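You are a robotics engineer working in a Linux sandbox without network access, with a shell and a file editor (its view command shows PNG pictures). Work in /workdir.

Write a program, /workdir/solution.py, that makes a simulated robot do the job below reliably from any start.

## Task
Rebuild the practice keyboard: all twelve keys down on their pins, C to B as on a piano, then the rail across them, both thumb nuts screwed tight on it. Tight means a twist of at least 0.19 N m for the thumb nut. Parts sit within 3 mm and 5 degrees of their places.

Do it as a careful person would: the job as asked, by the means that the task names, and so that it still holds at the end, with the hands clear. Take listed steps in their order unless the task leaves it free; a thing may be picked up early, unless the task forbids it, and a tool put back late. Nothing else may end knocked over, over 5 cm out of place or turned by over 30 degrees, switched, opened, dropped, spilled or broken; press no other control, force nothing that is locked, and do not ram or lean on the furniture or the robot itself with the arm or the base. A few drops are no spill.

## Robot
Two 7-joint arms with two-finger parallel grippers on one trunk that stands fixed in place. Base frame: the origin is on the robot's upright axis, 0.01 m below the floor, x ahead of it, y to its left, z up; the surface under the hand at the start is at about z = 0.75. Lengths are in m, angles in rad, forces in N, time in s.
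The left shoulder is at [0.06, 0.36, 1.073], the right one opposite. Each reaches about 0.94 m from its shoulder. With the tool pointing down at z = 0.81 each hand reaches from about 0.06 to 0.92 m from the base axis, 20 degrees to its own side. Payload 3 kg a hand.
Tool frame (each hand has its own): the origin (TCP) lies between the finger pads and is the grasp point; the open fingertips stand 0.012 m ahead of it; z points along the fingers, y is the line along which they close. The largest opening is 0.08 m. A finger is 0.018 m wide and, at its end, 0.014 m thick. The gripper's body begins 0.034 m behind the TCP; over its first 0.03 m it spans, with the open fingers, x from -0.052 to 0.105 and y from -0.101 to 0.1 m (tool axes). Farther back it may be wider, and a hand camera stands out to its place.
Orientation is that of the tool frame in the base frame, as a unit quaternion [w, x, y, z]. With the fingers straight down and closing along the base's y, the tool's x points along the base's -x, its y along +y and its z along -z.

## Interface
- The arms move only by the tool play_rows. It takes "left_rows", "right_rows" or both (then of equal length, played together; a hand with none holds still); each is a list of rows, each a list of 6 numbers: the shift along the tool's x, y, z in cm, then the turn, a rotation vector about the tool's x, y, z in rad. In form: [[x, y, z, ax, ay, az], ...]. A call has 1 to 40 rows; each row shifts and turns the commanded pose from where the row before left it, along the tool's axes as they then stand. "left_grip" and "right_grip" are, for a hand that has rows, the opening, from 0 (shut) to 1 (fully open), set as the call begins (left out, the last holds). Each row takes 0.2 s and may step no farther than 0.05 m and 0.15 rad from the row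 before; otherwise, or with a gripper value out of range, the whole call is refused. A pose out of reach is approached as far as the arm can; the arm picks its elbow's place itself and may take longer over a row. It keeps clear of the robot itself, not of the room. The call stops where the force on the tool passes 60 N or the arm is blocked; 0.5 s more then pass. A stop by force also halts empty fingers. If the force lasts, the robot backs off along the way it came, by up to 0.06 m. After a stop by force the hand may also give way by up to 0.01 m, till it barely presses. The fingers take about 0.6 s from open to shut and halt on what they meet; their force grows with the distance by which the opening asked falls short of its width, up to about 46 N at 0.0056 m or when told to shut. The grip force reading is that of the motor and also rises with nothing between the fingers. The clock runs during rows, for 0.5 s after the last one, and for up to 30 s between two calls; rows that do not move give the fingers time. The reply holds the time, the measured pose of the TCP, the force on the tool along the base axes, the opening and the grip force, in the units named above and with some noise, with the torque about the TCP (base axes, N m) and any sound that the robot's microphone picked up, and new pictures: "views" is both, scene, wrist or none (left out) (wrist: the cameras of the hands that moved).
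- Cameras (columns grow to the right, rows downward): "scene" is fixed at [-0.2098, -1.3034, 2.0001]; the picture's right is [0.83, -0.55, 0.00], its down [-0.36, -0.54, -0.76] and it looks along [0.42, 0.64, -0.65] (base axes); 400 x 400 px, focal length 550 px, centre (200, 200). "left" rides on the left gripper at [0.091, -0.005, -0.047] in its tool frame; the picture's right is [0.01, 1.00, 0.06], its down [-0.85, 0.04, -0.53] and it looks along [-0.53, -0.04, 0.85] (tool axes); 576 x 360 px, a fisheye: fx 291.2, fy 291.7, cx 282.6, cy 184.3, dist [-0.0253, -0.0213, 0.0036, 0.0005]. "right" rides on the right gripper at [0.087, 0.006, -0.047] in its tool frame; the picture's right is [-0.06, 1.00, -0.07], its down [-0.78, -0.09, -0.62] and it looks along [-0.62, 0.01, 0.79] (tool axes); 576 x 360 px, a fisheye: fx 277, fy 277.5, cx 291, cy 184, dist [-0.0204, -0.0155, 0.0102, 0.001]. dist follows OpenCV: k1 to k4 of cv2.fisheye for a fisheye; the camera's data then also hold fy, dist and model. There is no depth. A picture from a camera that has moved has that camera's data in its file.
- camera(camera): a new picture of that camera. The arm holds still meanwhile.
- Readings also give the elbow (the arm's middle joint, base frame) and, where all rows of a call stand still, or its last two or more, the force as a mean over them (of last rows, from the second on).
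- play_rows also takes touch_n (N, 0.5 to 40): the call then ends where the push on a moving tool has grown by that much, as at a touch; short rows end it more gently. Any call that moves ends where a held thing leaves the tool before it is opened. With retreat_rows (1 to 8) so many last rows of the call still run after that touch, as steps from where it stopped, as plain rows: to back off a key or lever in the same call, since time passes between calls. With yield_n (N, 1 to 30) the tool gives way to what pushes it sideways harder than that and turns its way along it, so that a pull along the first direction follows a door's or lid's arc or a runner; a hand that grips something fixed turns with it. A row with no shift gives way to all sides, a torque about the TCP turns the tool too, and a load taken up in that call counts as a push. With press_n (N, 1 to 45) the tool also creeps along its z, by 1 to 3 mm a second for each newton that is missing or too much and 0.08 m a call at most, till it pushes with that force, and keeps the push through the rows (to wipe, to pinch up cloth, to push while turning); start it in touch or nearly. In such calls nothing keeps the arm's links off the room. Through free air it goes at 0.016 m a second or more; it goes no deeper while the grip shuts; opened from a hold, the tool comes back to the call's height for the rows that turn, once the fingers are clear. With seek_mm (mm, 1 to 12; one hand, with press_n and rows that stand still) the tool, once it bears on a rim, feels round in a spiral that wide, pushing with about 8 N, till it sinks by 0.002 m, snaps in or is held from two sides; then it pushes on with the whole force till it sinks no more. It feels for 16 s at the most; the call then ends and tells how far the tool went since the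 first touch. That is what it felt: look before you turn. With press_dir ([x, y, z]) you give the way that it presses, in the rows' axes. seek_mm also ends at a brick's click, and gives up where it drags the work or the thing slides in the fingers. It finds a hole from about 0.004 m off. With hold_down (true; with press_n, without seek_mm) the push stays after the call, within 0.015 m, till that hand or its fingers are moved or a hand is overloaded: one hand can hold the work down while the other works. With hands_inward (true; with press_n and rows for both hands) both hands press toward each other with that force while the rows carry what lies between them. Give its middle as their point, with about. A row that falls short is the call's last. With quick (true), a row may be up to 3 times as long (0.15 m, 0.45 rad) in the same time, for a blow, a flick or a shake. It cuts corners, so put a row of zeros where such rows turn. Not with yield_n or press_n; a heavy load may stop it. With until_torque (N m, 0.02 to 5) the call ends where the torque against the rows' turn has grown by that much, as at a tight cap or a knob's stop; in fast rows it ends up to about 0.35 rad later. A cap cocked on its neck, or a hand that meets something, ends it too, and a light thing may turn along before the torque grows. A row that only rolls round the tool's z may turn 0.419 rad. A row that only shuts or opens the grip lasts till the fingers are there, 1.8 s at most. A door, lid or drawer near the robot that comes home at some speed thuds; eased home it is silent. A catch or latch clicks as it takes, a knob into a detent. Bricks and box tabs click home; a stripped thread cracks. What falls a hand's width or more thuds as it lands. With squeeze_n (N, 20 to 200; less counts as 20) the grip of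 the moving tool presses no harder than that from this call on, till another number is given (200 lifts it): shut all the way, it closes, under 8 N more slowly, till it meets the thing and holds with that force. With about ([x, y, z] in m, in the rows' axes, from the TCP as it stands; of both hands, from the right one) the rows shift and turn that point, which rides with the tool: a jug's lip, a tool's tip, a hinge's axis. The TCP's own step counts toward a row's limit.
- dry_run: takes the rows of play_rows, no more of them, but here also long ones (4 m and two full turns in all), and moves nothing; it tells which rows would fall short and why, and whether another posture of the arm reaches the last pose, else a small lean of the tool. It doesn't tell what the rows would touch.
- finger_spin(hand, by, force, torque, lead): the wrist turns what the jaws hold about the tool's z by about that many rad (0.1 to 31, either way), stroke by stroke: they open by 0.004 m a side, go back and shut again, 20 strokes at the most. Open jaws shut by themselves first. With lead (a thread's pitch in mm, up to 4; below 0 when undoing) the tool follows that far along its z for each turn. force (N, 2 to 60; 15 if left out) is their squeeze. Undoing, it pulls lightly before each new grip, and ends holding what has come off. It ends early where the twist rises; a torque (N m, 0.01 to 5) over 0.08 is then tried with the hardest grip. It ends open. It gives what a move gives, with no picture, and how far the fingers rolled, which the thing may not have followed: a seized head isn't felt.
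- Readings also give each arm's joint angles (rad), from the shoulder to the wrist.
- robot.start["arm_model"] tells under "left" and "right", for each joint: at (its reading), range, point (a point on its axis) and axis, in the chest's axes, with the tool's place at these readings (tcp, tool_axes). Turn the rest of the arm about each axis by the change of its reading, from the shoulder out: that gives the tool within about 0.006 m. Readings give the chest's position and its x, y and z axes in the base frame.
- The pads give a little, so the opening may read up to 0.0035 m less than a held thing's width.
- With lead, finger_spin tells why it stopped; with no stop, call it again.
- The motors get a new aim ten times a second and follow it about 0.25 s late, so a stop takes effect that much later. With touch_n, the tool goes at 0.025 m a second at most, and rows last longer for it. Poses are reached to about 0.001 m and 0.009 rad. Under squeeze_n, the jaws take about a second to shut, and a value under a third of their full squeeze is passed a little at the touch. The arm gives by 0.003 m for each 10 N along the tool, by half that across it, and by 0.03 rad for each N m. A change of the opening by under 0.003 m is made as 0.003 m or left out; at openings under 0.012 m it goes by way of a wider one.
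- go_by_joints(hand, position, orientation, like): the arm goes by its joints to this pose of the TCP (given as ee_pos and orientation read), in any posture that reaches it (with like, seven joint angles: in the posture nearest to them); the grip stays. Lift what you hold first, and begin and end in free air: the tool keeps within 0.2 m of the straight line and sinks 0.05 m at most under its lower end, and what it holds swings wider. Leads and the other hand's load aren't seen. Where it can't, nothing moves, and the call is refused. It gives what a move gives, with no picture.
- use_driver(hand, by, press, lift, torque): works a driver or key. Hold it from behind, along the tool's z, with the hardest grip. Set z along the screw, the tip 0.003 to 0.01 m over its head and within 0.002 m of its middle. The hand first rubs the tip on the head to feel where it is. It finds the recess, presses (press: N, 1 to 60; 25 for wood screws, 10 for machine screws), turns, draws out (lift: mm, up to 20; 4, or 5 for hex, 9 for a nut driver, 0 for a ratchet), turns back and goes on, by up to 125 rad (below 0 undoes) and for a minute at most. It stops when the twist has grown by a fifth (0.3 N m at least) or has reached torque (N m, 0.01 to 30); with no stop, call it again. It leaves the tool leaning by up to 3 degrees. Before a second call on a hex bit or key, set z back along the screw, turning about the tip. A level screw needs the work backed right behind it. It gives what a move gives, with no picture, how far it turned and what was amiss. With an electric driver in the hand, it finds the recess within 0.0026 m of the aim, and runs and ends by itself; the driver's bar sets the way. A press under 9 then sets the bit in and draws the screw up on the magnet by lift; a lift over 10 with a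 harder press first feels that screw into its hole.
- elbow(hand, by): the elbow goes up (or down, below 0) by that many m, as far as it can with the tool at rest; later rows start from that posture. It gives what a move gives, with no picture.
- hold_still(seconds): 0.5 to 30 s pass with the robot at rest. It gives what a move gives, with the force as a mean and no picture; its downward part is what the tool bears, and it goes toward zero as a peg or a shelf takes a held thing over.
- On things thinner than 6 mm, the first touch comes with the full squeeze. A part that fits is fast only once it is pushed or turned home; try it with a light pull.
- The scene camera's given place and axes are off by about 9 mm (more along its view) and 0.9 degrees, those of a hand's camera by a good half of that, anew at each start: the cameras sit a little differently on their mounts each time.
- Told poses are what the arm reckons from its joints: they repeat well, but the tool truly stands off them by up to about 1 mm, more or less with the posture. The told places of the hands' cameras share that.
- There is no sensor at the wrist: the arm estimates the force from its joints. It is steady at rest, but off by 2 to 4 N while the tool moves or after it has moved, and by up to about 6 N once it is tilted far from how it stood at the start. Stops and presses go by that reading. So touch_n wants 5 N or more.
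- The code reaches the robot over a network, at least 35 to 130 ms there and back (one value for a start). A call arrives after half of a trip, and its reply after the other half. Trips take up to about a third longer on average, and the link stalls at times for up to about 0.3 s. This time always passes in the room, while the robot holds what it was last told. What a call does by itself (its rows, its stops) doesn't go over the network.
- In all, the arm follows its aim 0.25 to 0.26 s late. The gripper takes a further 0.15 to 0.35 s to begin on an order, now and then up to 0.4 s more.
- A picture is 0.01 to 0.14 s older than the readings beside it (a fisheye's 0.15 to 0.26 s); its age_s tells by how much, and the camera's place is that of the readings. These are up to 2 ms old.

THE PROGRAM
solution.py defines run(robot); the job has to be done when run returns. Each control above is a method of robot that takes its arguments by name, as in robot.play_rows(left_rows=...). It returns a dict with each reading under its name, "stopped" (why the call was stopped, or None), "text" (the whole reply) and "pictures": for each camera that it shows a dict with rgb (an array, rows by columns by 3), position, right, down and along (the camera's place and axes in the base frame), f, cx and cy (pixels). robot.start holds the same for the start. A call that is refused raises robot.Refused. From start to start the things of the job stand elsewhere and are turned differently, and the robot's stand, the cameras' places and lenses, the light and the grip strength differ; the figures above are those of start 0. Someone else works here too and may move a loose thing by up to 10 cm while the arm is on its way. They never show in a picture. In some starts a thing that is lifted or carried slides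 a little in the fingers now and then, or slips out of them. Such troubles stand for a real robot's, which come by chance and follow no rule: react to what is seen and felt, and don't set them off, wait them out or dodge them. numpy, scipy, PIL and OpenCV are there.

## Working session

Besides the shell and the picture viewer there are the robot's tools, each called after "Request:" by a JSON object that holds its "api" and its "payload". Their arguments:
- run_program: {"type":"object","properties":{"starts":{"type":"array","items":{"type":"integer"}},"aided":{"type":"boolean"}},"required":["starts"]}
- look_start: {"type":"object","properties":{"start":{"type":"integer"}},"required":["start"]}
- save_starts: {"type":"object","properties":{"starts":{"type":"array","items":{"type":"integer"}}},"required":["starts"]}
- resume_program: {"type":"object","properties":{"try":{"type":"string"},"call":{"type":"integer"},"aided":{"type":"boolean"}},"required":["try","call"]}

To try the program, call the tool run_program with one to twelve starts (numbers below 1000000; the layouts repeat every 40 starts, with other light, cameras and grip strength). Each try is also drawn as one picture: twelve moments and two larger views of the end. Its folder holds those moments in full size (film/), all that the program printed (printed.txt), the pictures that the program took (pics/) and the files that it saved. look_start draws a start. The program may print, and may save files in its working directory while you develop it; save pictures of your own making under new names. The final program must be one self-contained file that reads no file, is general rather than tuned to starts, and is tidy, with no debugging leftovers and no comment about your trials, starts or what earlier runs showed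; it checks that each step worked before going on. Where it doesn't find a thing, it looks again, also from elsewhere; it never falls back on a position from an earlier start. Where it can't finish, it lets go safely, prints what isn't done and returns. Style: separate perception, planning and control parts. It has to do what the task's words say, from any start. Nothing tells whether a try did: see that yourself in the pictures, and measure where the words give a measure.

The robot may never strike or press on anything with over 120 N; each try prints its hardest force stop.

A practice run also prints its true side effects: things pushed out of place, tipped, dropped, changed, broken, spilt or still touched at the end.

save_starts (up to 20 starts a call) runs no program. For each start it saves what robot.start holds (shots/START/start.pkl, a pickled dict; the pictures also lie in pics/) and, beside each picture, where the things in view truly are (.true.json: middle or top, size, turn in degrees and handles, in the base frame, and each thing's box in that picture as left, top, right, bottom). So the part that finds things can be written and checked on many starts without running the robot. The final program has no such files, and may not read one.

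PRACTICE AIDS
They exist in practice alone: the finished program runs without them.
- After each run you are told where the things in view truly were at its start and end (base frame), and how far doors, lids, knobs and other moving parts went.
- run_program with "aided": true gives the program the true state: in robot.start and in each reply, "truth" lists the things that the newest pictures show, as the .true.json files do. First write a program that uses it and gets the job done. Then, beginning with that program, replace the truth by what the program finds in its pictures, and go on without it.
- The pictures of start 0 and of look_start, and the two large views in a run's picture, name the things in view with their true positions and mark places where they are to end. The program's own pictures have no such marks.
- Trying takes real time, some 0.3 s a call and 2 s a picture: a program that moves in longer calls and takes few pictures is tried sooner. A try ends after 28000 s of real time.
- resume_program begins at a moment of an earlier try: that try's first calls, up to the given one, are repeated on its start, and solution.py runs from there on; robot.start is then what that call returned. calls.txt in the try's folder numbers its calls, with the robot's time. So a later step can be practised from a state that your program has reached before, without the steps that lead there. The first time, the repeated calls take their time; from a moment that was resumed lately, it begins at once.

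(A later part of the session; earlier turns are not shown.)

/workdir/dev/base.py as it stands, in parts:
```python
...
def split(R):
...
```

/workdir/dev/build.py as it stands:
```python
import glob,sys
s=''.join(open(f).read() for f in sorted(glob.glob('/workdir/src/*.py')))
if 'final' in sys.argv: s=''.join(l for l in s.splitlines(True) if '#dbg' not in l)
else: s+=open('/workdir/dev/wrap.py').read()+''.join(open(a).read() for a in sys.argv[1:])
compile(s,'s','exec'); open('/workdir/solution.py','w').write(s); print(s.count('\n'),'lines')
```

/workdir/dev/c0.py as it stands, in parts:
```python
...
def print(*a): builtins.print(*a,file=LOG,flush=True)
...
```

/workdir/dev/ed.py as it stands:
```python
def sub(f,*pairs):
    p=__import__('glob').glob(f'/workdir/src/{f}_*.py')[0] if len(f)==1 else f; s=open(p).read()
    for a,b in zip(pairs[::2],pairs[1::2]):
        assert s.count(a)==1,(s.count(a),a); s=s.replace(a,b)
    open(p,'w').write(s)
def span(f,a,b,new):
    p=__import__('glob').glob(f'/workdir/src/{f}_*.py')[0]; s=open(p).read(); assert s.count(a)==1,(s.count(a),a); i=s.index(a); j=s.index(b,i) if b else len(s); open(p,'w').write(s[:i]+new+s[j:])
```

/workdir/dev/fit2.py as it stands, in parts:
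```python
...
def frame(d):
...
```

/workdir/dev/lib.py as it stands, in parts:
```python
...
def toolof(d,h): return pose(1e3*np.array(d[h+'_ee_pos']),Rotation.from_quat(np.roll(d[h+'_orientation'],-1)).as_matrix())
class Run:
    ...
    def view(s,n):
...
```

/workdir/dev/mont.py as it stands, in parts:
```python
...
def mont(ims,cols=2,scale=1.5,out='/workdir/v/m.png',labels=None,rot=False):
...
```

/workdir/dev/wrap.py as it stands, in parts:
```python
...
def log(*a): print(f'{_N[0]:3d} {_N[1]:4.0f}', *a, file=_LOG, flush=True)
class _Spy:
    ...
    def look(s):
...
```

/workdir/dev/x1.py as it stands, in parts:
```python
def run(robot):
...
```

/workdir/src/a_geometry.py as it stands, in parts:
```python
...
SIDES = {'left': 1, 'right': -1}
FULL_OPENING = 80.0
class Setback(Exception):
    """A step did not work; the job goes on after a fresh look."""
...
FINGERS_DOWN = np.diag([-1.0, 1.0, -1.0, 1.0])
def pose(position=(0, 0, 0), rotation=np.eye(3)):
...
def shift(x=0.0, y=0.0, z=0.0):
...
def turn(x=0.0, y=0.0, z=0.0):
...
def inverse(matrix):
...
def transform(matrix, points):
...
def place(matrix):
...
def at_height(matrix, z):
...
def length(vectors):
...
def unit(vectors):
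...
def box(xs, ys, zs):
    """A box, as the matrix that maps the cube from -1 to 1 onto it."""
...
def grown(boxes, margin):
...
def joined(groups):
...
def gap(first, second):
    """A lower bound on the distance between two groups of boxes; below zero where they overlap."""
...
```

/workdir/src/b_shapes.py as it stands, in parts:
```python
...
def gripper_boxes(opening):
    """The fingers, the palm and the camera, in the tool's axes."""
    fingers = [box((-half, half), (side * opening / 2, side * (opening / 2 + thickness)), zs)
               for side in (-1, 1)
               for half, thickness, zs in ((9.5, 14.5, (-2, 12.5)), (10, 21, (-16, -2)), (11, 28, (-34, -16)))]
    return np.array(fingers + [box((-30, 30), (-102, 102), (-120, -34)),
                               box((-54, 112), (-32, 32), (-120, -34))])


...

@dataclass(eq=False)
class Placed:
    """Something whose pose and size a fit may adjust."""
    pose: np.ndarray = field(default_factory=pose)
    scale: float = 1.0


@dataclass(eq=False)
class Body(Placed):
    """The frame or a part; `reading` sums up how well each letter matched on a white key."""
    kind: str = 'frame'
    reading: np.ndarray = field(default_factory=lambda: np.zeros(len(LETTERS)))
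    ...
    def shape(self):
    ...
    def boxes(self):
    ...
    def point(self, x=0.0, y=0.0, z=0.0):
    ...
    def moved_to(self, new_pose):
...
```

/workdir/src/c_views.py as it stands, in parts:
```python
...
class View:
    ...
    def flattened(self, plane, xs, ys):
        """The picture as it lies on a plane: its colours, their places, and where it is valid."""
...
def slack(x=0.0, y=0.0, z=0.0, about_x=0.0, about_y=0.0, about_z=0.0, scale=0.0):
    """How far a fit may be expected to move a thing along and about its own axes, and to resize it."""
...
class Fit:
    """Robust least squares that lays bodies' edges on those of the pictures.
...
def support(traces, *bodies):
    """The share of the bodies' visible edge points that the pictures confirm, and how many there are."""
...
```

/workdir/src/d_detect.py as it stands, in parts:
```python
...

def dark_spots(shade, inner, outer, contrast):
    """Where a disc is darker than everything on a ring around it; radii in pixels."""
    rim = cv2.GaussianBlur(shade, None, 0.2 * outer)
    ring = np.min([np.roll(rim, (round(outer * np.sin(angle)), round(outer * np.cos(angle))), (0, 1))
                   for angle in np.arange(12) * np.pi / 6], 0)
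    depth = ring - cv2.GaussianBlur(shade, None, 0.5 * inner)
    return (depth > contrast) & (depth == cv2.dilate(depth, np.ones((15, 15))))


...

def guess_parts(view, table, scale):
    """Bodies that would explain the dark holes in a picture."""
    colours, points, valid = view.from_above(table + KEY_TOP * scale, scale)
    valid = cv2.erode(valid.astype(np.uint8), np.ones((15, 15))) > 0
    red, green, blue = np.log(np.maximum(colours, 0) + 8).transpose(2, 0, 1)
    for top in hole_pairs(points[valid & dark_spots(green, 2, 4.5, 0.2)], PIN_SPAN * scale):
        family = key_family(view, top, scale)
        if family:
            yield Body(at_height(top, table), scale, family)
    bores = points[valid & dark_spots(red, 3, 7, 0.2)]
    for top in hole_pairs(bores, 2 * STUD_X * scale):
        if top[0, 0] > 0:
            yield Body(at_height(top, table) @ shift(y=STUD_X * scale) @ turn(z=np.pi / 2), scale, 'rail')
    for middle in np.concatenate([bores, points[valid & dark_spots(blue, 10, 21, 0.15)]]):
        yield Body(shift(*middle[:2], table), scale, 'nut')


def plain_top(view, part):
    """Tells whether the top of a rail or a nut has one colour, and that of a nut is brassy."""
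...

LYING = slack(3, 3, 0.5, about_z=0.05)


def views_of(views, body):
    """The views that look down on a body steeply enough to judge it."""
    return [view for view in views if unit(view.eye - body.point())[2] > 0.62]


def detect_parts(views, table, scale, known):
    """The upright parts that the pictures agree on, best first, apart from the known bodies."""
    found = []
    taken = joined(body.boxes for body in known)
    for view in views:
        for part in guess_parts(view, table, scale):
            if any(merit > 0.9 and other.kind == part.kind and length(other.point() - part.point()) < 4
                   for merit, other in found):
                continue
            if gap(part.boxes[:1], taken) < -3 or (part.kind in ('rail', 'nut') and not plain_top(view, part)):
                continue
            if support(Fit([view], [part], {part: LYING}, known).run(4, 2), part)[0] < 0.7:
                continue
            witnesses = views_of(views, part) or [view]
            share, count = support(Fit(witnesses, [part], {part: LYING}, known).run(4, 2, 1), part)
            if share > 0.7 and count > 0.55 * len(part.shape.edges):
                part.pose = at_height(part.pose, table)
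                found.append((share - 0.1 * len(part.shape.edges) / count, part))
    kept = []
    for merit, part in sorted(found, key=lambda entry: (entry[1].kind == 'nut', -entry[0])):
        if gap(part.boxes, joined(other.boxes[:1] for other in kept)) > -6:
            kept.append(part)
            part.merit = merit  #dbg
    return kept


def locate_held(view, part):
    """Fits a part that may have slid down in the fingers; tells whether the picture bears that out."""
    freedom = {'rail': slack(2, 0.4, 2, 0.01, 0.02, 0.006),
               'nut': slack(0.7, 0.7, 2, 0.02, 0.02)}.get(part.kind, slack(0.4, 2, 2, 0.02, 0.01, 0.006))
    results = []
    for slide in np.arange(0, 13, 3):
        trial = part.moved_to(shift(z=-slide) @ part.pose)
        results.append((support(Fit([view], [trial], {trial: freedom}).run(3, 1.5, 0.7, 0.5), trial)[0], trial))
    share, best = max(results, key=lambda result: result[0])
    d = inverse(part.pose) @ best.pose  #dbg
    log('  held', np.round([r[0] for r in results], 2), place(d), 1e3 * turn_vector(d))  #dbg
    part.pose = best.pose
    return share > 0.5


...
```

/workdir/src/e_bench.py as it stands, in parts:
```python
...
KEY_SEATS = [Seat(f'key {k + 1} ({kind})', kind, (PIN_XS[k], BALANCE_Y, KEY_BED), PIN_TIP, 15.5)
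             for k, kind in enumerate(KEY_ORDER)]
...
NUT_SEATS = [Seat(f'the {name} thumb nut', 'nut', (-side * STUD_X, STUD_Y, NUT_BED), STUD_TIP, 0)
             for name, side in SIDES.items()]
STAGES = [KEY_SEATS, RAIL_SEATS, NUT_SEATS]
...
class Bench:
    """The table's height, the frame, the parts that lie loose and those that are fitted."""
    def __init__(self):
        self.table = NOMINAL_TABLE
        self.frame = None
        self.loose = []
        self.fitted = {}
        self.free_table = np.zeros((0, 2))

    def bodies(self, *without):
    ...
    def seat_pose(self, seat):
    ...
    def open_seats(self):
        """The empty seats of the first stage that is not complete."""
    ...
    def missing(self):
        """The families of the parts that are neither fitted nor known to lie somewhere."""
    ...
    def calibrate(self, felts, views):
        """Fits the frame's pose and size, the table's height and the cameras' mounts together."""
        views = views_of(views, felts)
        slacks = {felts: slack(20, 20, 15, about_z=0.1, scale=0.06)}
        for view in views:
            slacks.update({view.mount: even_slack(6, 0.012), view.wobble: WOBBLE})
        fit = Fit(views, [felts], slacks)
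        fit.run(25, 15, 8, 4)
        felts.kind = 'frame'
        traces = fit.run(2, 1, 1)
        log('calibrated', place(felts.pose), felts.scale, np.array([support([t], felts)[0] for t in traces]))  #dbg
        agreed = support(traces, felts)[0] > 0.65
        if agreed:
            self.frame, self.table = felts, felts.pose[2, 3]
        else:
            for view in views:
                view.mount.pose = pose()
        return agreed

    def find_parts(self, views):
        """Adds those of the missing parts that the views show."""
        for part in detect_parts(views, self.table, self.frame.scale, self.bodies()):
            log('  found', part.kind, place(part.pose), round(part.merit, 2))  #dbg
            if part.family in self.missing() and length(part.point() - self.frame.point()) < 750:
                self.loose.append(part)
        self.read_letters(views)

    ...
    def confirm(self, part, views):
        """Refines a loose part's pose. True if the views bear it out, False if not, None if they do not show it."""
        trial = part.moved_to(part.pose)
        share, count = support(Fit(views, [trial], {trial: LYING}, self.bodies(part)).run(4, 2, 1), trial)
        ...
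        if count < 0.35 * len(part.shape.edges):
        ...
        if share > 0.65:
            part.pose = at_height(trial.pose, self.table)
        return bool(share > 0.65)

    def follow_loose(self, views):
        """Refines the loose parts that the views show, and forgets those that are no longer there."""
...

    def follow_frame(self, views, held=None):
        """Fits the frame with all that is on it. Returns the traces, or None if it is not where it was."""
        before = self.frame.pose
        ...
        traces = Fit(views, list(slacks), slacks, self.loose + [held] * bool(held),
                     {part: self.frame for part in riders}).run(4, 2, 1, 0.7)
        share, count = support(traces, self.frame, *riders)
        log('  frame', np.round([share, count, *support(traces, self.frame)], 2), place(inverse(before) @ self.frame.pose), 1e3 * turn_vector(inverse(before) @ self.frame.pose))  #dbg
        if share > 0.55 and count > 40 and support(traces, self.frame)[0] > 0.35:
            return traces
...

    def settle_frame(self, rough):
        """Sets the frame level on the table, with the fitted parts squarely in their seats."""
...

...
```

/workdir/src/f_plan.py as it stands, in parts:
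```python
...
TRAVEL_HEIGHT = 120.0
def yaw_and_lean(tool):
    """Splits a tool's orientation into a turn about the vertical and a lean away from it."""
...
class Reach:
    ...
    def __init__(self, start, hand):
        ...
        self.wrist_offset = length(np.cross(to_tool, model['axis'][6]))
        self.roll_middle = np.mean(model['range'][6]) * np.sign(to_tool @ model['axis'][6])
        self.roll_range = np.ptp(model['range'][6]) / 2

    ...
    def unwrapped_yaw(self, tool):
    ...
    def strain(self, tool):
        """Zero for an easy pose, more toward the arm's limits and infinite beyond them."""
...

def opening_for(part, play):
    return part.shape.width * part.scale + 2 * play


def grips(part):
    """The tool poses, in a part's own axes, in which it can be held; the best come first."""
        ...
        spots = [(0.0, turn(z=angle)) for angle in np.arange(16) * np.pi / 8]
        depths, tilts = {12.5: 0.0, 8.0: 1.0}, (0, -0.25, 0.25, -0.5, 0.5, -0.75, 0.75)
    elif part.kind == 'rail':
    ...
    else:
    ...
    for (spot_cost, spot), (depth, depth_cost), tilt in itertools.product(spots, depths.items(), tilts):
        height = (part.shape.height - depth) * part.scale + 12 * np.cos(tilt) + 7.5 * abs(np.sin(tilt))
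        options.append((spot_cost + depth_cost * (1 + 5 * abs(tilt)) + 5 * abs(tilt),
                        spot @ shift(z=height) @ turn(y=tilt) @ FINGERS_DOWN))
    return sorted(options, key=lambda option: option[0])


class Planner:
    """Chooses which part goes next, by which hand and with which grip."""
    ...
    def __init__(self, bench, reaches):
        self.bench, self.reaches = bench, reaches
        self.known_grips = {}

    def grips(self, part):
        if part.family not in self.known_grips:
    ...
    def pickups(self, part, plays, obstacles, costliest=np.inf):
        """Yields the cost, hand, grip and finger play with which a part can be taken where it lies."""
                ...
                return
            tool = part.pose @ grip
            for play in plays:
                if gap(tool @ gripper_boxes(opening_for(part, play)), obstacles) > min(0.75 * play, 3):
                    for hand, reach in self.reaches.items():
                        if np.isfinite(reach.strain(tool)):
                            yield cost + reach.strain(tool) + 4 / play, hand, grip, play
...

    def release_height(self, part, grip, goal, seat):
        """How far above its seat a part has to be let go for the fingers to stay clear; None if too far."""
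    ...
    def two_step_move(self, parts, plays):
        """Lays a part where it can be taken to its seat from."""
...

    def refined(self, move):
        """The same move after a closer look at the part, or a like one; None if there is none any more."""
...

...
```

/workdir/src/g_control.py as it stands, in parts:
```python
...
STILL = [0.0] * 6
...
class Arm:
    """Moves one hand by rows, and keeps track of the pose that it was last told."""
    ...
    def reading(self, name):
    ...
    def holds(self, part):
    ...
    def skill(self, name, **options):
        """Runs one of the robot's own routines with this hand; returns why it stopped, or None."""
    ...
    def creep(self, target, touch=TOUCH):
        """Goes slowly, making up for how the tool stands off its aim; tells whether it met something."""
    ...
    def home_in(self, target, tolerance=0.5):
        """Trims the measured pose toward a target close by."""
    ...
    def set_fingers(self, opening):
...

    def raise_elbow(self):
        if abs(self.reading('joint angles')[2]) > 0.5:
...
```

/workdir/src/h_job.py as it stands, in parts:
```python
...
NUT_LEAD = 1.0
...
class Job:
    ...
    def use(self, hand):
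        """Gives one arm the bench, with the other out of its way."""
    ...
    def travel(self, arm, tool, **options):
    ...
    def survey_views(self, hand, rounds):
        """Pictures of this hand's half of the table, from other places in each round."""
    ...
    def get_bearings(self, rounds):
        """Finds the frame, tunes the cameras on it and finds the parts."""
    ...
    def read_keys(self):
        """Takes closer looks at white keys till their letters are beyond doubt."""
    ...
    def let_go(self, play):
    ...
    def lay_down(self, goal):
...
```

Request:
{"api": "run_program", "payload": {"starts": [0], "aided": true}}

```text
start 0: the program ran to its end; ended at 21 s after 9 calls; force stops 0; side effects: none; picture: runs/018_start0/film.png
truly, at the start (base frame, m): practice keyboard frame middle [0.493, -0.098, 0.788], turned -109.0 degrees; white c key middle [0.522, -0.446, 0.758], turned 66.0 degrees; black key middle [0.496, -0.256, 0.763], turned -110.0 degrees; white d key middle [0.676, 0.318, 0.758], turned 77.0 degrees; black key middle [0.589, 0.09, 0.763], turned -97.0 degrees; white e key middle [0.536, 0.145, 0.758], turned -93.0 degrees; white f key middle [0.556, 0.031, 0.758], turned -113.0 degrees; black key middle [0.611, 0.257, 0.763], turned -96.0 degrees; white g key middle [0.545, 0.217, 0.758], turned 85.0 degrees; black key middle [0.678, -0.204, 0.763], turned -29.0 degrees; white a key middle [0.493, -0.382, 0.758], turned -111.0 degrees; black key middle [0.377, -0.541, 0.763], turned -123.0 degrees; white b key middle [0.469, -0.313, 0.758], turned 79.0 degrees; key rail middle [0.77, 0.138, 0.757], turned -89.0 degrees; thumb nut middle [0.746, -0.024, 0.758], turned 19.0 degrees;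 thumb nut middle [0.585, -0.61, 0.758], turned -136.0 degrees
truly, at the end (base frame, m): practice keyboard frame middle [0.493, -0.098, 0.788], turned -109.0 degrees; white c key middle [0.522, -0.446, 0.758], turned 66.0 degrees; black key middle [0.496, -0.256, 0.763], turned -110.0 degrees; white d key middle [0.676, 0.318, 0.758], turned 77.0 degrees; black key middle [0.589, 0.09, 0.763], turned -97.0 degrees; white e key middle [0.536, 0.145, 0.758], turned -93.0 degrees; white f key middle [0.556, 0.031, 0.758], turned -113.0 degrees; black key middle [0.611, 0.257, 0.763], turned -96.0 degrees; white g key middle [0.545, 0.217, 0.758], turned 85.0 degrees; black key middle [0.678, -0.204, 0.763], turned -29.0 degrees; white a key middle [0.493, -0.382, 0.758], turned -111.0 degrees; black key middle [0.377, -0.541, 0.763], turned -123.0 degrees; white b key middle [0.469, -0.313, 0.758], turned 79.0 degrees; key rail middle [0.77, 0.138, 0.757], turned -89.0 degrees; thumb nut middle [0.746, -0.024, 0.758], turned 19.0 degrees; thumb nut middle [0.585, -0.61, 0.758], turned -136.0 degrees
```

```bash
cd /workdir && cat > /tmp/a.py <<'E'
exec(open('/workdir/dev/lib.py').read())
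r=Run('018_start0'); r.M=Run('011_start0').M; ims=[]
for j,n in enumerate([i for i in range(1,len(r.R)) if r.R[i][2]['pictures']]):
    v=r.view(n); T=toolof(r.R[n][2],'right')
    pl=T@pose(rotation=np.array([[1,0,0],[0,0,1],[0,-1,0]] if j==0 else [[0,1,0],[0,0,1],[1,0,0]]).T)
    xs=np.arange(-130,140,.4); zs=np.arange(-170,30,.4); im=v.flattened(pl,xs,zs)[0].clip(0,255).astype(np.uint8).copy()
    for x in range(-120,140,20):
        for z in range(-160,30,20): cv2.circle(im,(int((x+130)/.4),int((z+170)/.4)),2 if x and z else 3,(255,0,0) if x and z else (0,255,0),-1)
    ims.append(im); print(transform(inverse(T),v.eye))
mont(ims,2,1)
E
python /tmp/a.py
```

```text
[-137.27 -267.96 -121.59]
[-267.53  137.36 -120.67]
```

View /workdir/v/m.png

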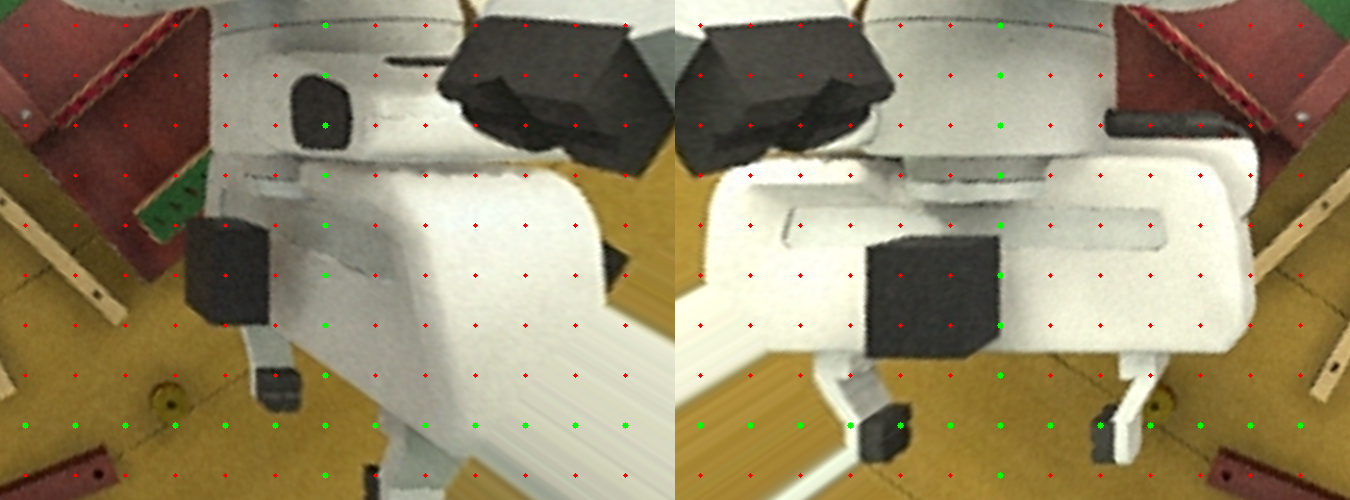

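```bash
cd /workdir && cp -r src /tmp/src_v1 && cat > /tmp/e.py <<'E'
exec(open('/workdir/dev/ed.py').read())
sub('b','''    """The fingers, the palm and the camera, in the tool's axes."""''','''    """The fingers, the palm, the wrist and the cameras, in the tool's axes."""''',
'''    return np.array(fingers + [box((-30, 30), (-102, 102), (-120, -34)),
                               box((-54, 112), (-32, 32), (-120, -34))])''',
'''    return np.array(fingers + [box((-23, 23), (-102, 102), (-60, -34)), box((-32, 32), (-104, 104), (-105, -60)),
                               box((-45, 45), (-45, 45), (-170, -105)), box((-53, 0), (-18, 18), (-83, -44)),
                               box((0, 112), (-32, 32), (-120, -34))])''')
sub('f','''def opening_for(part, play):''','''@dataclass
class Rake:
    """Shut fingers, set down behind a bar that lies too far away to be gripped, and drawn in."""
    hand: str
    part: Body
    start: np.ndarray
    end: np.ndarray
    cost: float


def opening_for(part, play):''',
'''def grips(part):''','''def fingers_at(height, tilt):
    """The tool pose, tilted about the closing line, with the fingertips at this height."""
    return shift(z=height + 12 * np.cos(tilt) + 7.5 * abs(np.sin(tilt))) @ turn(y=tilt) @ FINGERS_DOWN


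def grips(part):''',
"(0, -0.25, 0.25, -0.5, 0.5, -0.75, 0.75)","(0, -0.2, 0.2, -0.35, 0.35, -0.5, 0.5, -0.65, 0.65)",
'''        height = (part.shape.height - depth) * part.scale + 12 * np.cos(tilt) + 7.5 * abs(np.sin(tilt))
''','''        short = 16 * tilt if part.kind == 'nut' else 0
''',
"spot @ shift(z=height) @ turn(y=tilt) @ FINGERS_DOWN))","spot @ shift(short) @ fingers_at((part.shape.height - depth) * part.scale, tilt)))",
'''        self.known_grips = {}
''','''        self.known_grips = {}
        self.failed_grips = []
''',
'''            tool = part.pose @ grip
            for play in plays:''','''            tool = part.pose @ grip
            if any(length(place(tool) - place(failed)) < 10 and tool[:3, 0] @ failed[:3, 0] > 0.9
                   for failed in self.failed_grips):
                continue
            for play in plays:''')
span('f','    def refined(self','','''    def raking_move(self, parts, plays):
        """Swings one end of a bar to where it can be gripped."""
        rakes = []
        for part, (hand, reach), share, pull in itertools.product(
                [part for part in parts if part.kind != 'nut'], self.reaches.items(), (-0.8, -0.4, 0.4, 0.8), (40, 60, 80)):
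            bar, obstacles = part.boxes[0], self.bench.obstacles(part)
            across, along = sorted(bar[:3, :2].T, key=length)
            outward = unit(across) * np.sign(across @ (place(bar) - reach.shoulder))
            lever = np.sign(share) * np.hypot(share, 1) * along
            pivot = shift(*place(bar) + share * along - lever)
            swing = turn(z=np.arctan2(pull * np.cross(outward, lever)[2], lever @ lever))
            swung = part.moved_to(pivot @ swing @ inverse(pivot) @ part.pose)
            onward = next(self.pickups(swung, plays, obstacles), None) if gap(swung.boxes, obstacles) > 15 else None
            behind = place(bar) + share * along + (length(across) + 17) * outward
            for tilt, skew in itertools.product((0.2, 0.35, 0.5, 0.65), (0, -0.3, 0.3) if onward else ()):
                facing = turn(z=np.arctan2(-outward[1], -outward[0]) + skew)
                start = shift(*behind[:2], self.bench.table) @ facing @ fingers_at(3, tilt)
                path = [shift(*-way * outward) @ start for way in np.linspace(0, pull + 6, 4)]
                if np.isfinite(reach.strain(start)) and gap(joined(tool @ gripper_boxes(0) for tool in path), obstacles) > 4:
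                    rakes.append(Rake(hand, part, start, path[-1], onward[0] + reach.strain(start) + 3 * tilt + abs(skew)))
        return min(rakes, key=lambda rake: rake.cost, default=None)

    def rescuing_move(self):
        """Fetches a nut from behind the frame while the keys are not yet in the hand's way."""
        bench = self.bench
        keys = [Body(bench.seat_pose(seat), bench.frame.scale, seat.kind) for seat in KEY_SEATS]
        keyboard = grown(joined(body.boxes for body in [bench.frame, *keys]), 2)
        return self.two_step_move([part for part in bench.loose
                                   if part.kind == 'nut' and not any(self.pickups(part, (3,), keyboard))], (3, 2))

    def spinning_grip(self, seat):
        """The hand, and its pose in the seat's axes, that can best turn a nut on its stud."""
        def cost(choice):
            reach, tool = self.reaches[choice[0]], self.bench.seat_pose(seat) @ choice[1]
            outward = np.sign(seat.position[0]) * choice[1][0, 0]
            return reach.strain(tool) + reach.strain(tool @ turn(z=0.5)) - outward

        poses = [turn(z=angle) @ fingers_at(5.5, 0) for angle in np.arange(8) * np.pi / 4]
        return min(itertools.product(self.reaches, poses), key=cost)

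    def refined(self, move):
        """The same move after a closer look at the part, or a like one; None if there is none any more."""
        part, obstacles = move.part, self.bench.obstacles(move.part)
        hand = part.pose @ move.grip @ gripper_boxes(opening_for(part, move.play))
        if gap(hand, obstacles) > min(0.6 * move.play, 2.5):
            return move
        other = self.best_move([part], (self.straight_move, self.two_step_move))
        return other if other and other.hand == move.hand else None

    def best_move(self, parts, strategies):
        for plays, strategy in itertools.product(((5, 3, 2), (1.2,)), strategies):
            move = strategy(parts, plays)
            if move:
                return move
        return None

    def next_move(self):
        wanted = {seat.kind for seat in self.bench.open_seats()}
        parts = [part for part in self.bench.loose if part.kind in wanted]
        move = self.rescuing_move() or self.best_move(
            parts, (self.straight_move, self.two_step_move, self.clearing_move, self.raking_move))
        if not move and self.failed_grips:
            self.failed_grips.clear()
            return self.next_move()
        return move


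''')
sub('/workdir/dev/t2.py',"        tilt=np","""        if isinstance(m,Rake):
            bar=m.part.boxes[0]; al=max(bar[:3,:2].T,key=length); sh=(place(m.start)-place(bar))@al/(al@al); way=place(m.start)-place(m.end); lever=np.sign(sh)*np.hypot(sh,1)*al; pv=shift(*place(bar)+sh*al-lever)
            m.part.pose=pv@turn(z=np.arctan2((length(way)-6)*np.cross(unit(way),lever)[2],lever@lever))@inverse(pv)@m.part.pose; o.append(f'RAKE {m.hand} {sh:.1f} {length(way):.0f} t{np.arccos(-m.start[2,2]):.2f}'); continue
        tilt=np""")
E
python /tmp/e.py && python dev/t2.py 1 4 9 13 14 33
```

```text
1 bl[u113 z18 t0.0 p3 c5.0] nl[u-3 z17 t0.2 p5 c3.6] 7s
4 bl[u-12 z18 t0.0 p2 c3.7] Cr[u12 z16 t0.0 p5 c3.9] br[u56 z16 t0.0 p2 c5.0] Er[u-12 z18 t0.0 p2 c4.0] nr[RELAY u-15 z22 t0.6 p3 c10.8] nr[RELAY u3 z17 t0.4 p5 c3.2] nr[u2 z17 t0.2 p5 c3.1] 57s
9 br[u17 z15 t0.0 p2 c2.6] nl[u2 z17 t0.2 p5 c3.9] nl[RELAY u0 z17 t0.4 p5 c4.0] nl[u2 z17 t0.2 p5 c2.7] 4s
13 RAKE left 0.4 86 t0.50 7s
14 Al[u13 z16 t0.0 p5 c3.1] bl[u13 z16 t0.0 p5 c5.1] Bl[u13 z16 t0.0 p5 c4.5] RAKE right -0.8 66 t0.50 6s
33 Dl[u-17 z15 t0.0 p5 c4.4] Gl[u-17 z16 t0.2 p5 c5.5] bl[RELAY u28 z15 t0.0 p5 c1.0] RAKE left -0.8 86 t0.65 rl[u-46 z16 t0.3 p5 c4.4] 11s/workdir/dev/t2.py:11: RuntimeWarning: invalid value encountered in arccos
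  tilt=np.arccos(-m.grip[2,2]); odd=m.cost>2.6 or not m.seat
```

```bash
cd /workdir && cat > /tmp/e.py <<'E'
exec(open('/workdir/dev/ed.py').read())
sub('d','''LYING = slack(3, 3, 0.5, about_z=0.05)
''','''LYING = slack(3, 3, 0.5, about_z=0.05)


def perched(part):
    """The slack of a part that lies on other things: it may be higher, and slope along its length."""
    return slack(4, 4, 8, 0.01 if part.kind == 'rail' else 0.1, 0.1 if part.kind in ('rail', 'nut') else 0.01, 0.05)
''',
'''def detect_parts(views, table, scale, known):
    """The upright parts that the pictures agree on, best first, apart from the known bodies."""''',
'''def detect_parts(views, table, lift, scale, known):
    """The upright parts, about `lift` above the table, that the pictures agree on; best first."""''',
"guess_parts(view, table, scale):\n            if any","guess_parts(view, table + lift, scale):\n            freedom = {part: perched(part) if lift else LYING}\n            if any",
"if gap(part.boxes[:1], taken) < -3 or (part.kind in ('rail', 'nut') and not plain_top(view, part)):",
"if gap(part.boxes[:1], taken) < -3 - lift or (part.kind in ('rail', 'nut') and not plain_top(view, part)):",
"Fit([view], [part], {part: LYING}, known)","Fit([view], [part], freedom, known)",
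'''            share, count = support(Fit(witnesses, [part], {part: LYING}, known).run(4, 2, 1), part)
            if share > 0.7 and count > 0.55 * len(part.shape.edges):
                part.pose = at_height(part.pose, table)
''','''            reaches = (10, 7, 4, 2, 1) if lift else (4, 2, 1)
            share, count = support(Fit(witnesses, [part], freedom, known).run(*reaches), part)
            if share > 0.7 and count > 0.55 * len(part.shape.edges) and gap(part.boxes[:1], taken) > -5:
                part.pose = part.pose if lift else at_height(part.pose, table)
''',
"    return share > 0.5\n","    return share > 0.35\n",
'''def dark_spots(''','''def portrait(view, frame):
    """How the frame, with what is on it, looks from above."""
    return view.flattened(frame.pose @ shift(z=40), np.arange(-100, 101, 2.0), np.arange(-130, 131, 2.0))[0]


def recognise(view, likeness, last_pose):
    """The rough pose of a frame that was moved since its portrait was taken."""
    xs, ys = np.arange(-240, 241, 2.0), np.arange(-270, 271, 2.0)
    matches = []
    for angle in np.arange(-0.72, 0.73, 0.03):
        plane = last_pose @ turn(z=angle)
        scores = cv2.matchTemplate(view.flattened(plane @ shift(z=40), xs, ys)[0], likeness, cv2.TM_CCOEFF_NORMED)
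        _, score, _, corner = cv2.minMaxLoc(scores)
        matches.append((score, plane @ shift(*2.0 * np.array(corner) - 140)))
    return max(matches, key=lambda match: match[0])[1]


def dark_spots(''')
sub('e','''        self.frame = None
''','''        self.frame = None
        self.likeness = None
''',
'''            self.frame, self.table = felts, felts.pose[2, 3]
''','''            self.frame, self.table = felts, felts.pose[2, 3]
''',
'''    def find_parts(self, views):
        """Adds those of the missing parts that the views show."""
        for part in detect_parts(views, self.table, self.frame.scale, self.bodies()):
            log('  found', part.kind,''','''    def find_parts(self, views, lift=0):
        """Adds those of the missing parts that the views show about this high above the table."""
        for part in detect_parts(views, self.table, lift, self.frame.scale, self.bodies()):
            log('  found', lift, part.kind,''',
"at_height(trial.pose, self.table)","at_height(trial.pose, part.pose[2, 3])",
"    def follow_frame(self, views, held=None):","    def follow_frame(self, views, held=None, reach=4):",
".run(4, 2, 1, 0.7)",".run(reach, reach / 2, reach / 4, 0.7)",
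'''    def settle_frame(self, rough):''','''    def refind_frame(self, view, held):
        """Follows the frame in a picture from above, also if it was moved; tells whether it was found."""
        before = self.frame.pose
        if not self.follow_frame([view], held):
            self.settle_frame(recognise(view, self.likeness, before))
            if not self.follow_frame([view], held, 7):
                self.settle_frame(before)
                return False
        return True

    def height_over_seat(self, seat, views):
        """How far the higher end of a part stands above its seat; None if it is not seen on its pegs."""
        seated = Body(self.seat_pose(seat), self.frame.scale, seat.kind)
        freedom = {'nut': slack(0.3, 0.3, 2), 'rail': slack(0.4, 0.4, 2, 0.003, 0.02, 0.004)}.get(
            seat.kind, slack(0.4, 0.7, 2, 0.02, 0.01, 0.007))
        others, results = self.bodies(self.fitted.get(seat)), []
        for lift in (0, 4, 8, 13):
            trial = seated.moved_to(shift(z=lift) @ seated.pose)
            share, _ = support(Fit(views, [trial], {trial: freedom}, others).run(2.5, 1.5, 0.7), trial)
            points = seated.shape.edges[:, 0]
            moved = transform(trial.matrix, points) - transform(seated.matrix, points)
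            if share > 0.5 and length(moved.mean(0)[:2]) < 2.5:
                results.append((share - lift / 200, moved[:, 2].max()))
        log('  height', seat.name, np.array(results).ravel())  #dbg
        return max(results)[1] if results else None

    def settle_frame(self, rough):''')
span('e','''        if share > 0.55 and count > 40''','    def refind_frame','''        found = share > 0.55 and count > 40 and support(traces, self.frame)[0] > 0.35
        self.settle_frame(self.frame.pose if found else before)
        return found

''')
sub('e',"Returns the traces, or None if it is not where it was.","Tells whether it is still about where it was.")
sub('f','''        self.roll_middle = np.mean(model['range'][6]) * np.sign(to_tool @ model['axis'][6])
''','''        self.roll_sign = np.sign(to_tool @ model['axis'][6])
        self.roll_middle = np.mean(model['range'][6]) * self.roll_sign
''')
sub('g','''    def raise_elbow(self):''','''    def centre_wrist(self):
        """Rolls the tool till the last joint stands in the middle of its range."""
        roll = self.reach.roll_middle - self.reach.roll_sign * self.reading('joint angles')[6]
        self.play([[0, 0, 0, 0, 0, float(roll) / 12]] * 12)

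    def raise_elbow(self):''')
E
grep -n "settle_frame" src/*.py
```

```text
src/e_bench.py:132:        self.settle_frame(before)
src/e_bench.py:139:        self.settle_frame(before)
src/e_bench.py:142:    def settle_frame(self, rough):
src/h_job.py:224:        bench.settle_frame(bench.frame.pose)
```

```bash
cd /workdir && cat >> /tmp/e.py <<'E'
sub('e',"def height_over_seat(self, seat, views):","def height_over_seat(self, seat, views, least_share=0.5):","if share > 0.5 and length","if share > least_share and length",
'''    """Where a part belongs on the frame, and from how high above that it may be let go."""''',
'''    """Where a part belongs on the frame, from how high above that it may be let go, and how high it may rest."""''',
"    highest_release: float\n","    highest_release: float\n    highest_rest: float = 2.7\n",
"STUD_TIP, 0)\n","STUD_TIP, 0, 10)\n",
'''    def read_letters(self, views):''','''    def review(self, views, thorough):
        """Checks the loose parts and looks for missing ones; if thorough, also on their pegs and on other things."""
        self.follow_loose(views)
        self.find_parts(views)
        if not thorough:
            return
        for seat in self.open_seats():
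            part = Body(self.seat_pose(seat), self.frame.scale, seat.kind)
            if part.family in self.missing() and self.height_over_seat(seat, views, 0.7) < seat.highest_rest:
                self.fitted[seat] = part
        for lift in (18, 45):
            if self.missing():
                self.find_parts(views, lift)

    def read_letters(self, views):''',
"; None if it is not seen on its pegs","; infinite if it is not seen on its pegs",
"if results else None","if results else np.inf",
"share, _ = support(Fit(views, [trial], {trial: freedom}, others)","share, count = support(Fit(views, [trial], {trial: freedom}, others)",
"if share > least_share and length","if share > least_share and count > 0.4 * len(points) and length")
span('h','NUT_LEAD = 1.0','    # ---- getting about','''NUT_LEAD = 1.0
NUT_TORQUE = 0.3
MOST_STEPS = 70
MOST_SETBACKS_IN_A_ROW = 7


@dataclass
class Held:
    """A part in a hand, with its pose in the tool's axes and the pose that it was taken from."""
    arm: Arm
    part: Body
    in_tool: np.ndarray
    origin: np.ndarray

    def tool_for(self, part_pose):
        return part_pose @ inverse(self.in_tool)

    def carried(self):
        return self.part.moved_to(self.arm.tool @ self.in_tool)


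class Job:
    """Looks, plans and moves, one part at a time, and checks each step."""

    def __init__(self, robot):
        self.refusal = robot.Refused
        self.arms = {hand: Arm(robot, hand) for hand in SIDES}
        self.bench = Bench()
        self.planner = Planner(self.bench, {hand: arm.reach for hand, arm in self.arms.items()})
        self.parked = set()
        self.tight = set()
        self.held = None
        self.work_spot = None
        self.setbacks = 0
        self.searches = 0

''')
sub('h',"arm = self.use(hand or ('left' if point[1] > 0 else 'right'))","arm = self.use(hand or nearer_hand(point))",
"def look_at(self, point, distance, yaw=0.0, slant=0.3, hand=None):","def look_at(self, point, distance, yaw, slant, hand=None):",
'''        arm.move(at_height(tool, max(tool[2, 3], self.bench.table + TRAVEL_HEIGHT)), opening=FULL_OPENING)
''','''        arm.move(at_height(tool, max(tool[2, 3], self.bench.table + TRAVEL_HEIGHT)),
                 opening=None if self.held else FULL_OPENING)
''',
'''@dataclass
class Held:''','''def nearer_hand(point):
    return 'left' if point[1] > 0 else 'right'


@dataclass
class Held:''',
'''        self.bench.find_parts(views)
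        self.bench.map_free''','''        self.bench.likeness = portrait(close[1], felts)
        self.bench.find_parts(views)
        self.bench.map_free''')
span('h','    def look_around(self','    def read_keys','''    def overview(self, hand, slant=0.25):
        """Looks down on the frame and finds it, also if it was moved."""
        arm, bench = self.use(hand), self.bench
        for distance, yaw in ((260, arm.reach.unwrapped_yaw(arm.aim)), (330, 0.4), (290, -0.4)):
            view = self.look_at(bench.frame.point(0, -10, 46), distance, yaw, slant, hand)
            if bench.refind_frame(view, self.held and self.held.carried()):
                bench.likeness = bench.likeness if self.held else portrait(view, bench.frame)
                return view
        raise Setback('the frame was not recognised')

    def look_around(self, point):
        """Looks for missing parts near a point."""
        spot = np.append(point[:2], self.bench.table)
        self.bench.review([self.look_at(spot + (x, y, 0), 310, yaw, 0.25, nearer_hand(spot))
                           for x, y, yaw in ((-50, 70, 0.3), (60, 0, 0), (-50, -70, -0.3))], thorough=True)

    def search(self):
        """Looks over the whole table for missing parts."""
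        self.searches += 1
        for hand in SIDES:
            if self.bench.missing():
                self.bench.review(self.survey_views(hand, self.searches), thorough=self.searches > 1)

''')
sub('h',"self.trouble_spot = part.point()\n        self.travel","self.travel",
'''        if arm.creep(shift(z=28) @ part.pose @ move.grip):
            raise Setback('the hand met something above the part')
''','''        if arm.creep(shift(z=28) @ part.pose @ move.grip):
            raise self.failed_grip(move, 'the hand met something above the part')
''',"raise Setback('the hand met something beside","raise self.failed_grip(move, 'the hand met something beside",
"raise Setback('the fingers did not close on the part')","raise self.failed_grip(move, 'the fingers did not close on the part')",
"shift(x, 0, z) @ inverse(move.grip))","shift(x, 0, z) @ inverse(move.grip), part.pose)",
'''    def pick_up(self, move):''','''    def failed_grip(self, move, why):
        self.planner.failed_grips.append(move.part.pose @ move.grip)
        return Setback(why)

    def rake_in(self, rake):
        """Draws a far bar nearer with the fingertips."""
        arm = self.use(rake.hand)
        before = rake.part.point()
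        self.travel(arm, rake.start, opening=50)
        if self.bench.confirm(rake.part, [arm.look()]) is False:
            raise Setback('the part is not under the hand')
        start, end = (shift(*rake.part.point() - before) @ tool for tool in (rake.start, rake.end))
        arm.set_fingers(0)
        if arm.creep(start) and arm.tool[2, 3] > start[2, 3] + 6:
            raise Setback('the fingers met something behind the part')
        arm.creep(end, touch=12)
        self.bench.loose.remove(rake.part)
        self.look_around(before)

    def pick_up(self, move):''')
span('h','    def line_up(self','','''    def put_back(self):
        """Frees the hand: lays its part where it came from or, failing that, on whatever lies below."""
        held = self.held
        if held and not held.arm.holds(held.part):
            self.work_spot, self.held = held.carried().point(), None
        elif held:
            goal = held.origin if self.setbacks < 4 else at_height(held.carried().pose, self.bench.table)
            self.work_spot = place(goal)
            self.lay_down(goal)

    def line_up(self, on_frame, height):
        """Holds the part this high over its seat and sees where both truly are; returns the seat's pose."""
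        held, bench, arm = self.held, self.bench, self.held.arm
        for _ in range(2):
            if arm.creep(shift(z=height) @ held.tool_for(bench.frame.pose @ on_frame)):
                arm.move(shift(z=8) @ arm.aim)
            view, part = arm.look(), held.carried()
            if not arm.holds(part) or not locate_held(view, part):
                raise Setback('the part does not sit in the fingers as it did')
            held.in_tool = inverse(arm.tool) @ part.pose
            if bench.follow_frame([view], part):
                return bench.frame.pose @ on_frame
            self.overview(arm.hand)
            self.travel(arm, held.tool_for(bench.frame.pose @ on_frame))
        raise Setback('the frame is not under the part')

    def thread_on(self, move):
        """Lowers the held part onto its pins or studs and lets go of it."""
        held, seat = self.held, move.seat
        arm, part = held.arm, held.part
        on_frame = inverse(self.bench.frame.pose) @ move.goal
        tips = (seat.peg_tip - seat.position[2]) * part.scale
        threaded = tips - {'nut': 3.5, 'rail': 8}.get(part.kind, 10)
        self.travel(arm, held.tool_for(move.goal))
        for attempt in range(4):
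            move.goal = self.line_up(on_frame, tips + 14)
            seated = held.tool_for(move.goal)
            release = self.planner.release_height(part, inverse(held.in_tool), move.goal, seat)
            release = seat.highest_release * part.scale if release is None else release
            arm.creep(shift(z=tips + 2.5) @ seated)
            arm.home_in(shift(z=tips + 2.5) @ seated)
            arm.creep(shift(z=release) @ seated, touch=7)
            log('  down', round(arm.tool[2, 3] - seated[2, 3], 1), 'of', round(release, 1), 'tips', round(tips, 1), (place(arm.tool) - place(seated)) @ move.goal[:3, :2], arm.reading('wrist_force'))  #dbg
            if arm.tool[2, 3] > seated[2, 3] + threaded and arm.holds(part) and (part.kind == 'nut' or attempt > 1):
                arm.play([STILL] * 2, press_n=8, seek_mm=3)
                log('  SEEK', round(arm.tool[2, 3] - seated[2, 3], 1), place(inverse(seated) @ arm.tool))  #dbg
            if arm.tool[2, 3] < seated[2, 3] + threaded and arm.holds(part):
                self.let_go(3)
                self.bench.fitted[seat] = part
                return
        raise self.failed_grip(move, f'{seat.name} would not go on')

    def rests_low(self, seat, hand, slant):
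        views = [self.use(hand).look(), self.overview(hand, slant)]
        return self.bench.height_over_seat(seat, views) < seat.highest_rest

    def check_seat(self, move):
        """Sees that a part went all the way down, and presses it home with the fingertips if not."""
        self.work_spot = place(move.goal)
        if self.rests_low(move.seat, move.hand, 0.25):
            return
        arm = self.use(move.hand)
        log('  PRESS')  #dbg
        self.travel(arm, move.goal @ move.grip, opening=0)
        arm.creep(shift(z=8) @ move.goal @ move.grip, touch=7)
        if not self.rests_low(move.seat, move.hand, 0.5):
            del self.bench.fitted[move.seat]
            raise Setback(f'{move.seat.name} is not down in its place')

    def snug(self, arm, nut):
        """Turns a nut on in small steps with the hardest grip; tells whether it bears the torque."""
        idle = arm.reading('wrist_torque')[2]
        arm.set_fingers(0)
        twists = [0.0, 0.0]
        while arm.holds(nut) and len(twists) < 14 and np.median(twists[-3:]) < NUT_TORQUE:
            arm.play([[0, 0, 0, 0, 0, 0.02]] * 2)
            twists.append(arm.reading('wrist_torque')[2] - idle)
        log('  snug', idle, np.array(twists[2:]))  #dbg
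        arm.set_fingers(opening_for(nut, 7))
        return np.median(twists[-3:]) >= NUT_TORQUE

    def tighten(self, seat):
        """Spins a nut down its stud till it sits on the rail and bears the torque."""
        bench, nut = self.bench, self.bench.fitted[seat]
        hand, grip = self.planner.spinning_grip(seat)
        arm, resisted = self.use(hand), False
        self.travel(arm, bench.seat_pose(seat) @ grip, opening=opening_for(nut, 7))
        view = arm.look()
        for _ in range(8):
            if not bench.follow_frame([view]) or arm.creep(bench.seat_pose(seat) @ grip):
                raise Setback(f'the fingers did not get round {seat.name}')
            arm.home_in(bench.seat_pose(seat) @ grip)
            if bench.height_over_seat(seat, [view]) < (2.7 if resisted else 1.2) and self.snug(arm, nut):
                self.tight.add(seat)
                return
            resisted = arm.skill('finger_spin', by=30.0, lead=NUT_LEAD, torque=NUT_TORQUE)
            log('  spin', resisted, place(arm.tool) - place(bench.seat_pose(seat)), arm.reply['fingers rolled'])  #dbg
            arm.centre_wrist()
            arm.move(bench.seat_pose(seat) @ grip)
            view = arm.look()
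        del bench.fitted[seat]
        raise Setback(f'{seat.name} did not get tight')

    # ---- the whole job

    def step(self):
        """Does the next thing that is needed; after a setback, it first sees how things stand."""
        bench = self.bench
        if not bench.frame:
            self.get_bearings(self.setbacks)
        elif self.setbacks:
            self.put_back()
            spot = bench.frame.point() if self.work_spot is None else self.work_spot
            self.overview(nearer_hand(spot))
            self.look_around(spot)
        for seat in set(NUT_SEATS) & set(bench.fitted) - self.tight:
            self.tighten(seat)
            return
        if bench.missing():
            self.search()
        self.read_keys()
        move = self.planner.next_move()
        if not move:
            raise Setback(f'not found: {", ".join(bench.missing())}' if bench.missing() else 'no part can be taken')
        self.work_spot = move.part.point()
        if isinstance(move, Rake):
            log('RAKE', move.hand, move.part.kind, place(move.start), place(move.end))  #dbg
            self.rake_in(move)
            return
        log('MOVE', move.hand, move.part.kind, move.seat and move.seat.name, place(move.grip), np.r_[yaw_and_lean(move.grip)], move.play, round(move.cost, 1))  #dbg
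        move = self.pick_up(move)
        if move.seat:
            self.thread_on(move)
            self.check_seat(move)
        else:
            self.lay_down(move.goal)

    def attempt(self, action, *arguments):
        try:
            action(*arguments)
            self.setbacks = 0
        except (Setback, self.refusal) as trouble:
            print('Setback:', trouble)
            log('SETBACK', trouble)  #dbg
            self.setbacks += 1

    def undone(self):
        return ([f'{seat.name} is not on' for stage in STAGES for seat in stage if seat not in self.bench.fitted]
                + [f'{seat.name} is not tight' for seat in NUT_SEATS if seat not in self.tight])

    def run(self):
        for _ in range(MOST_STEPS):
            if self.undone() and self.setbacks < MOST_SETBACKS_IN_A_ROW:
                self.attempt(self.step)
        self.attempt(self.put_back)
        for arm in self.arms.values():
            self.attempt(self.park, arm)
        print('Not done: ' + '; '.join(self.undone()) if self.undone() else 'The keyboard is rebuilt.')


def run(robot):
    Job(robot).run()
''')
sub('g','''            raise Setback(f'the {self.hand} hand did not get there: {stopped or "out of reach"}')''',
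'''            raise Setback(stopped.split(';')[0] if stopped else f'a pose was out of the {self.hand} hand\\'s reach')''')
E
python /tmp/e.py && python dev/build.py && cat > /tmp/a.py <<'E'
exec(open('/workdir/dev/lib.py').read())
import re
def log(*a): print(*a)
for name in ['011_start7']:
    r=Run(name); L=[int(l.split()[0]) for l in open(f'runs/{name}/log.txt') if ' seated ' in l]
    for a,b_ in list(zip(L,L[1:]))[::3]:
        b=r.bench(b_); b.likeness=portrait(r.view(a),r.bench(a).frame); true=b.frame.pose; b.settle_frame(true@shift(70,-60)@turn(z=.3)); t=time.time()
        print(b.refind_frame(r.view(b_),None),place(inverse(true)@b.frame.pose),round(time.time()-t,1))
        s=[s for s in b.fitted if s.name==r.ST[b_]['fitted'][-1]][0]; b.height_over_seat(s,[r.view(b_)])
        for s in b.open_seats()[:2]: b.height_over_seat(s,[r.view(b_)],0.2)
E
python /tmp/a.py | cut -c1-150
```

```text
1724 lines
  frame [  0.08 331.     0.03 219.  ] [-0.3  -1.38 -0.01] [ 0.   -0.03  4.6 ]
  frame [  0.95 254.     0.98 158.  ] [-1.08 -0.05 -0.23] [ 0.52  0.3  -2.27]
True [-1.08 -0.05  0.34] 0.9
  height key 4 (black) [0.89 1.36 0.87 3.24 0.87 5.63 0.74 9.42]
  height key 1 (C) []
  height key 3 (D) []
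  frame [  0.09 478.     0.03 167.  ] [-0.89 -1.79  0.01] [ 0.02  0.01 -6.  ]
  frame [  0.96 405.     0.92 132.  ] [-0.84 -1.38 -0.22] [ 0.07  0.16 -1.04]
True [-0.84  0.62  0.4 ] 0.9
  height key 3 (D) [1.   1.32 0.98 1.47 0.96 1.82 0.83 8.03]
  height key 1 (C) []
  height key 5 (E) []
  frame [  0.1  636.     0.06 117.  ] [-0.1  -0.13  0.03] [ 0.03 -0.01  1.  ]
  frame [  0.95 575.     0.82  84.  ] [-0.82  0.08 -0.1 ] [-0.42  0.1   1.4 ]
True [-0.82  0.08 -0.34] 1.0
  height key 12 (B) [1.   0.62 0.98 1.13 0.96 1.98 0.89 4.51]
  height key 1 (C) []
  height key 5 (E) []
  frame [  0.16 780.     0.04  49.  ] [-0.22 -0.08 -0.05] [ 0.01 -0.02 -3.05]
  frame [  0.97 862.     0.72  68.  ] [-1.43  0.97  0.06] [-0.91  0.27  1.36]
True [-1.43 -1.03 -0.16] 1.0
  height key 8 (G) [0.98 0.52 0.96 0.8  0.94 3.09 0.78 8.53]
  height key 6 (F) []
  frame [  0.12 904.     0.07  29.  ] [ 0.15 -0.74  0.05] [-0.05 -0.03 -3.6 ]
  frame [  0.92 929.     0.85  54.  ] [ 2.1  -0.92 -0.02] [  0.4    0.25 -11.95]
True [ 0.1  -0.92  0.15] 1.0
  height the right thumb nut [ 0.83 -0.37  0.81  0.2 ]
  height the left thumb nut [ 0.31  5.6   0.27  7.7   0.21 12.88]
```

```bash
cd /workdir && cat > /tmp/e.py <<'E'
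exec(open('/workdir/dev/ed.py').read())
sub('h',"def overview(self, hand, slant=0.25):","def overview(self, hand, first_slant=0.45):",
'''"""Looks down on the frame and finds it, also if it was moved."""''','''"""Looks at the frame across the keys and finds it, also if it was moved."""''',
"for distance, yaw in ((260, arm.reach.unwrapped_yaw(arm.aim)), (330, 0.4), (290, -0.4)):","for distance, yaw, slant in ((240, -1.5 * SIDES[hand], first_slant), (330, 0.4, 0.2), (290, -0.4, 0.2)):",
'''        arm, bench = self.use(hand), self.bench
        for distance''','''        bench = self.bench
        for distance''',
"move.hand, 0.25)","move.hand, 0.45)","move.hand, 0.5)","move.hand, 0.3)")
sub('d',"frame.pose @ shift(z=40)","frame.pose @ shift(z=36)","plane @ shift(z=40)","plane @ shift(z=36)")
sub('e',"held, 7)","held, 9)")
E
python /tmp/e.py && python dev/build.py
```

```text
1724 lines
```

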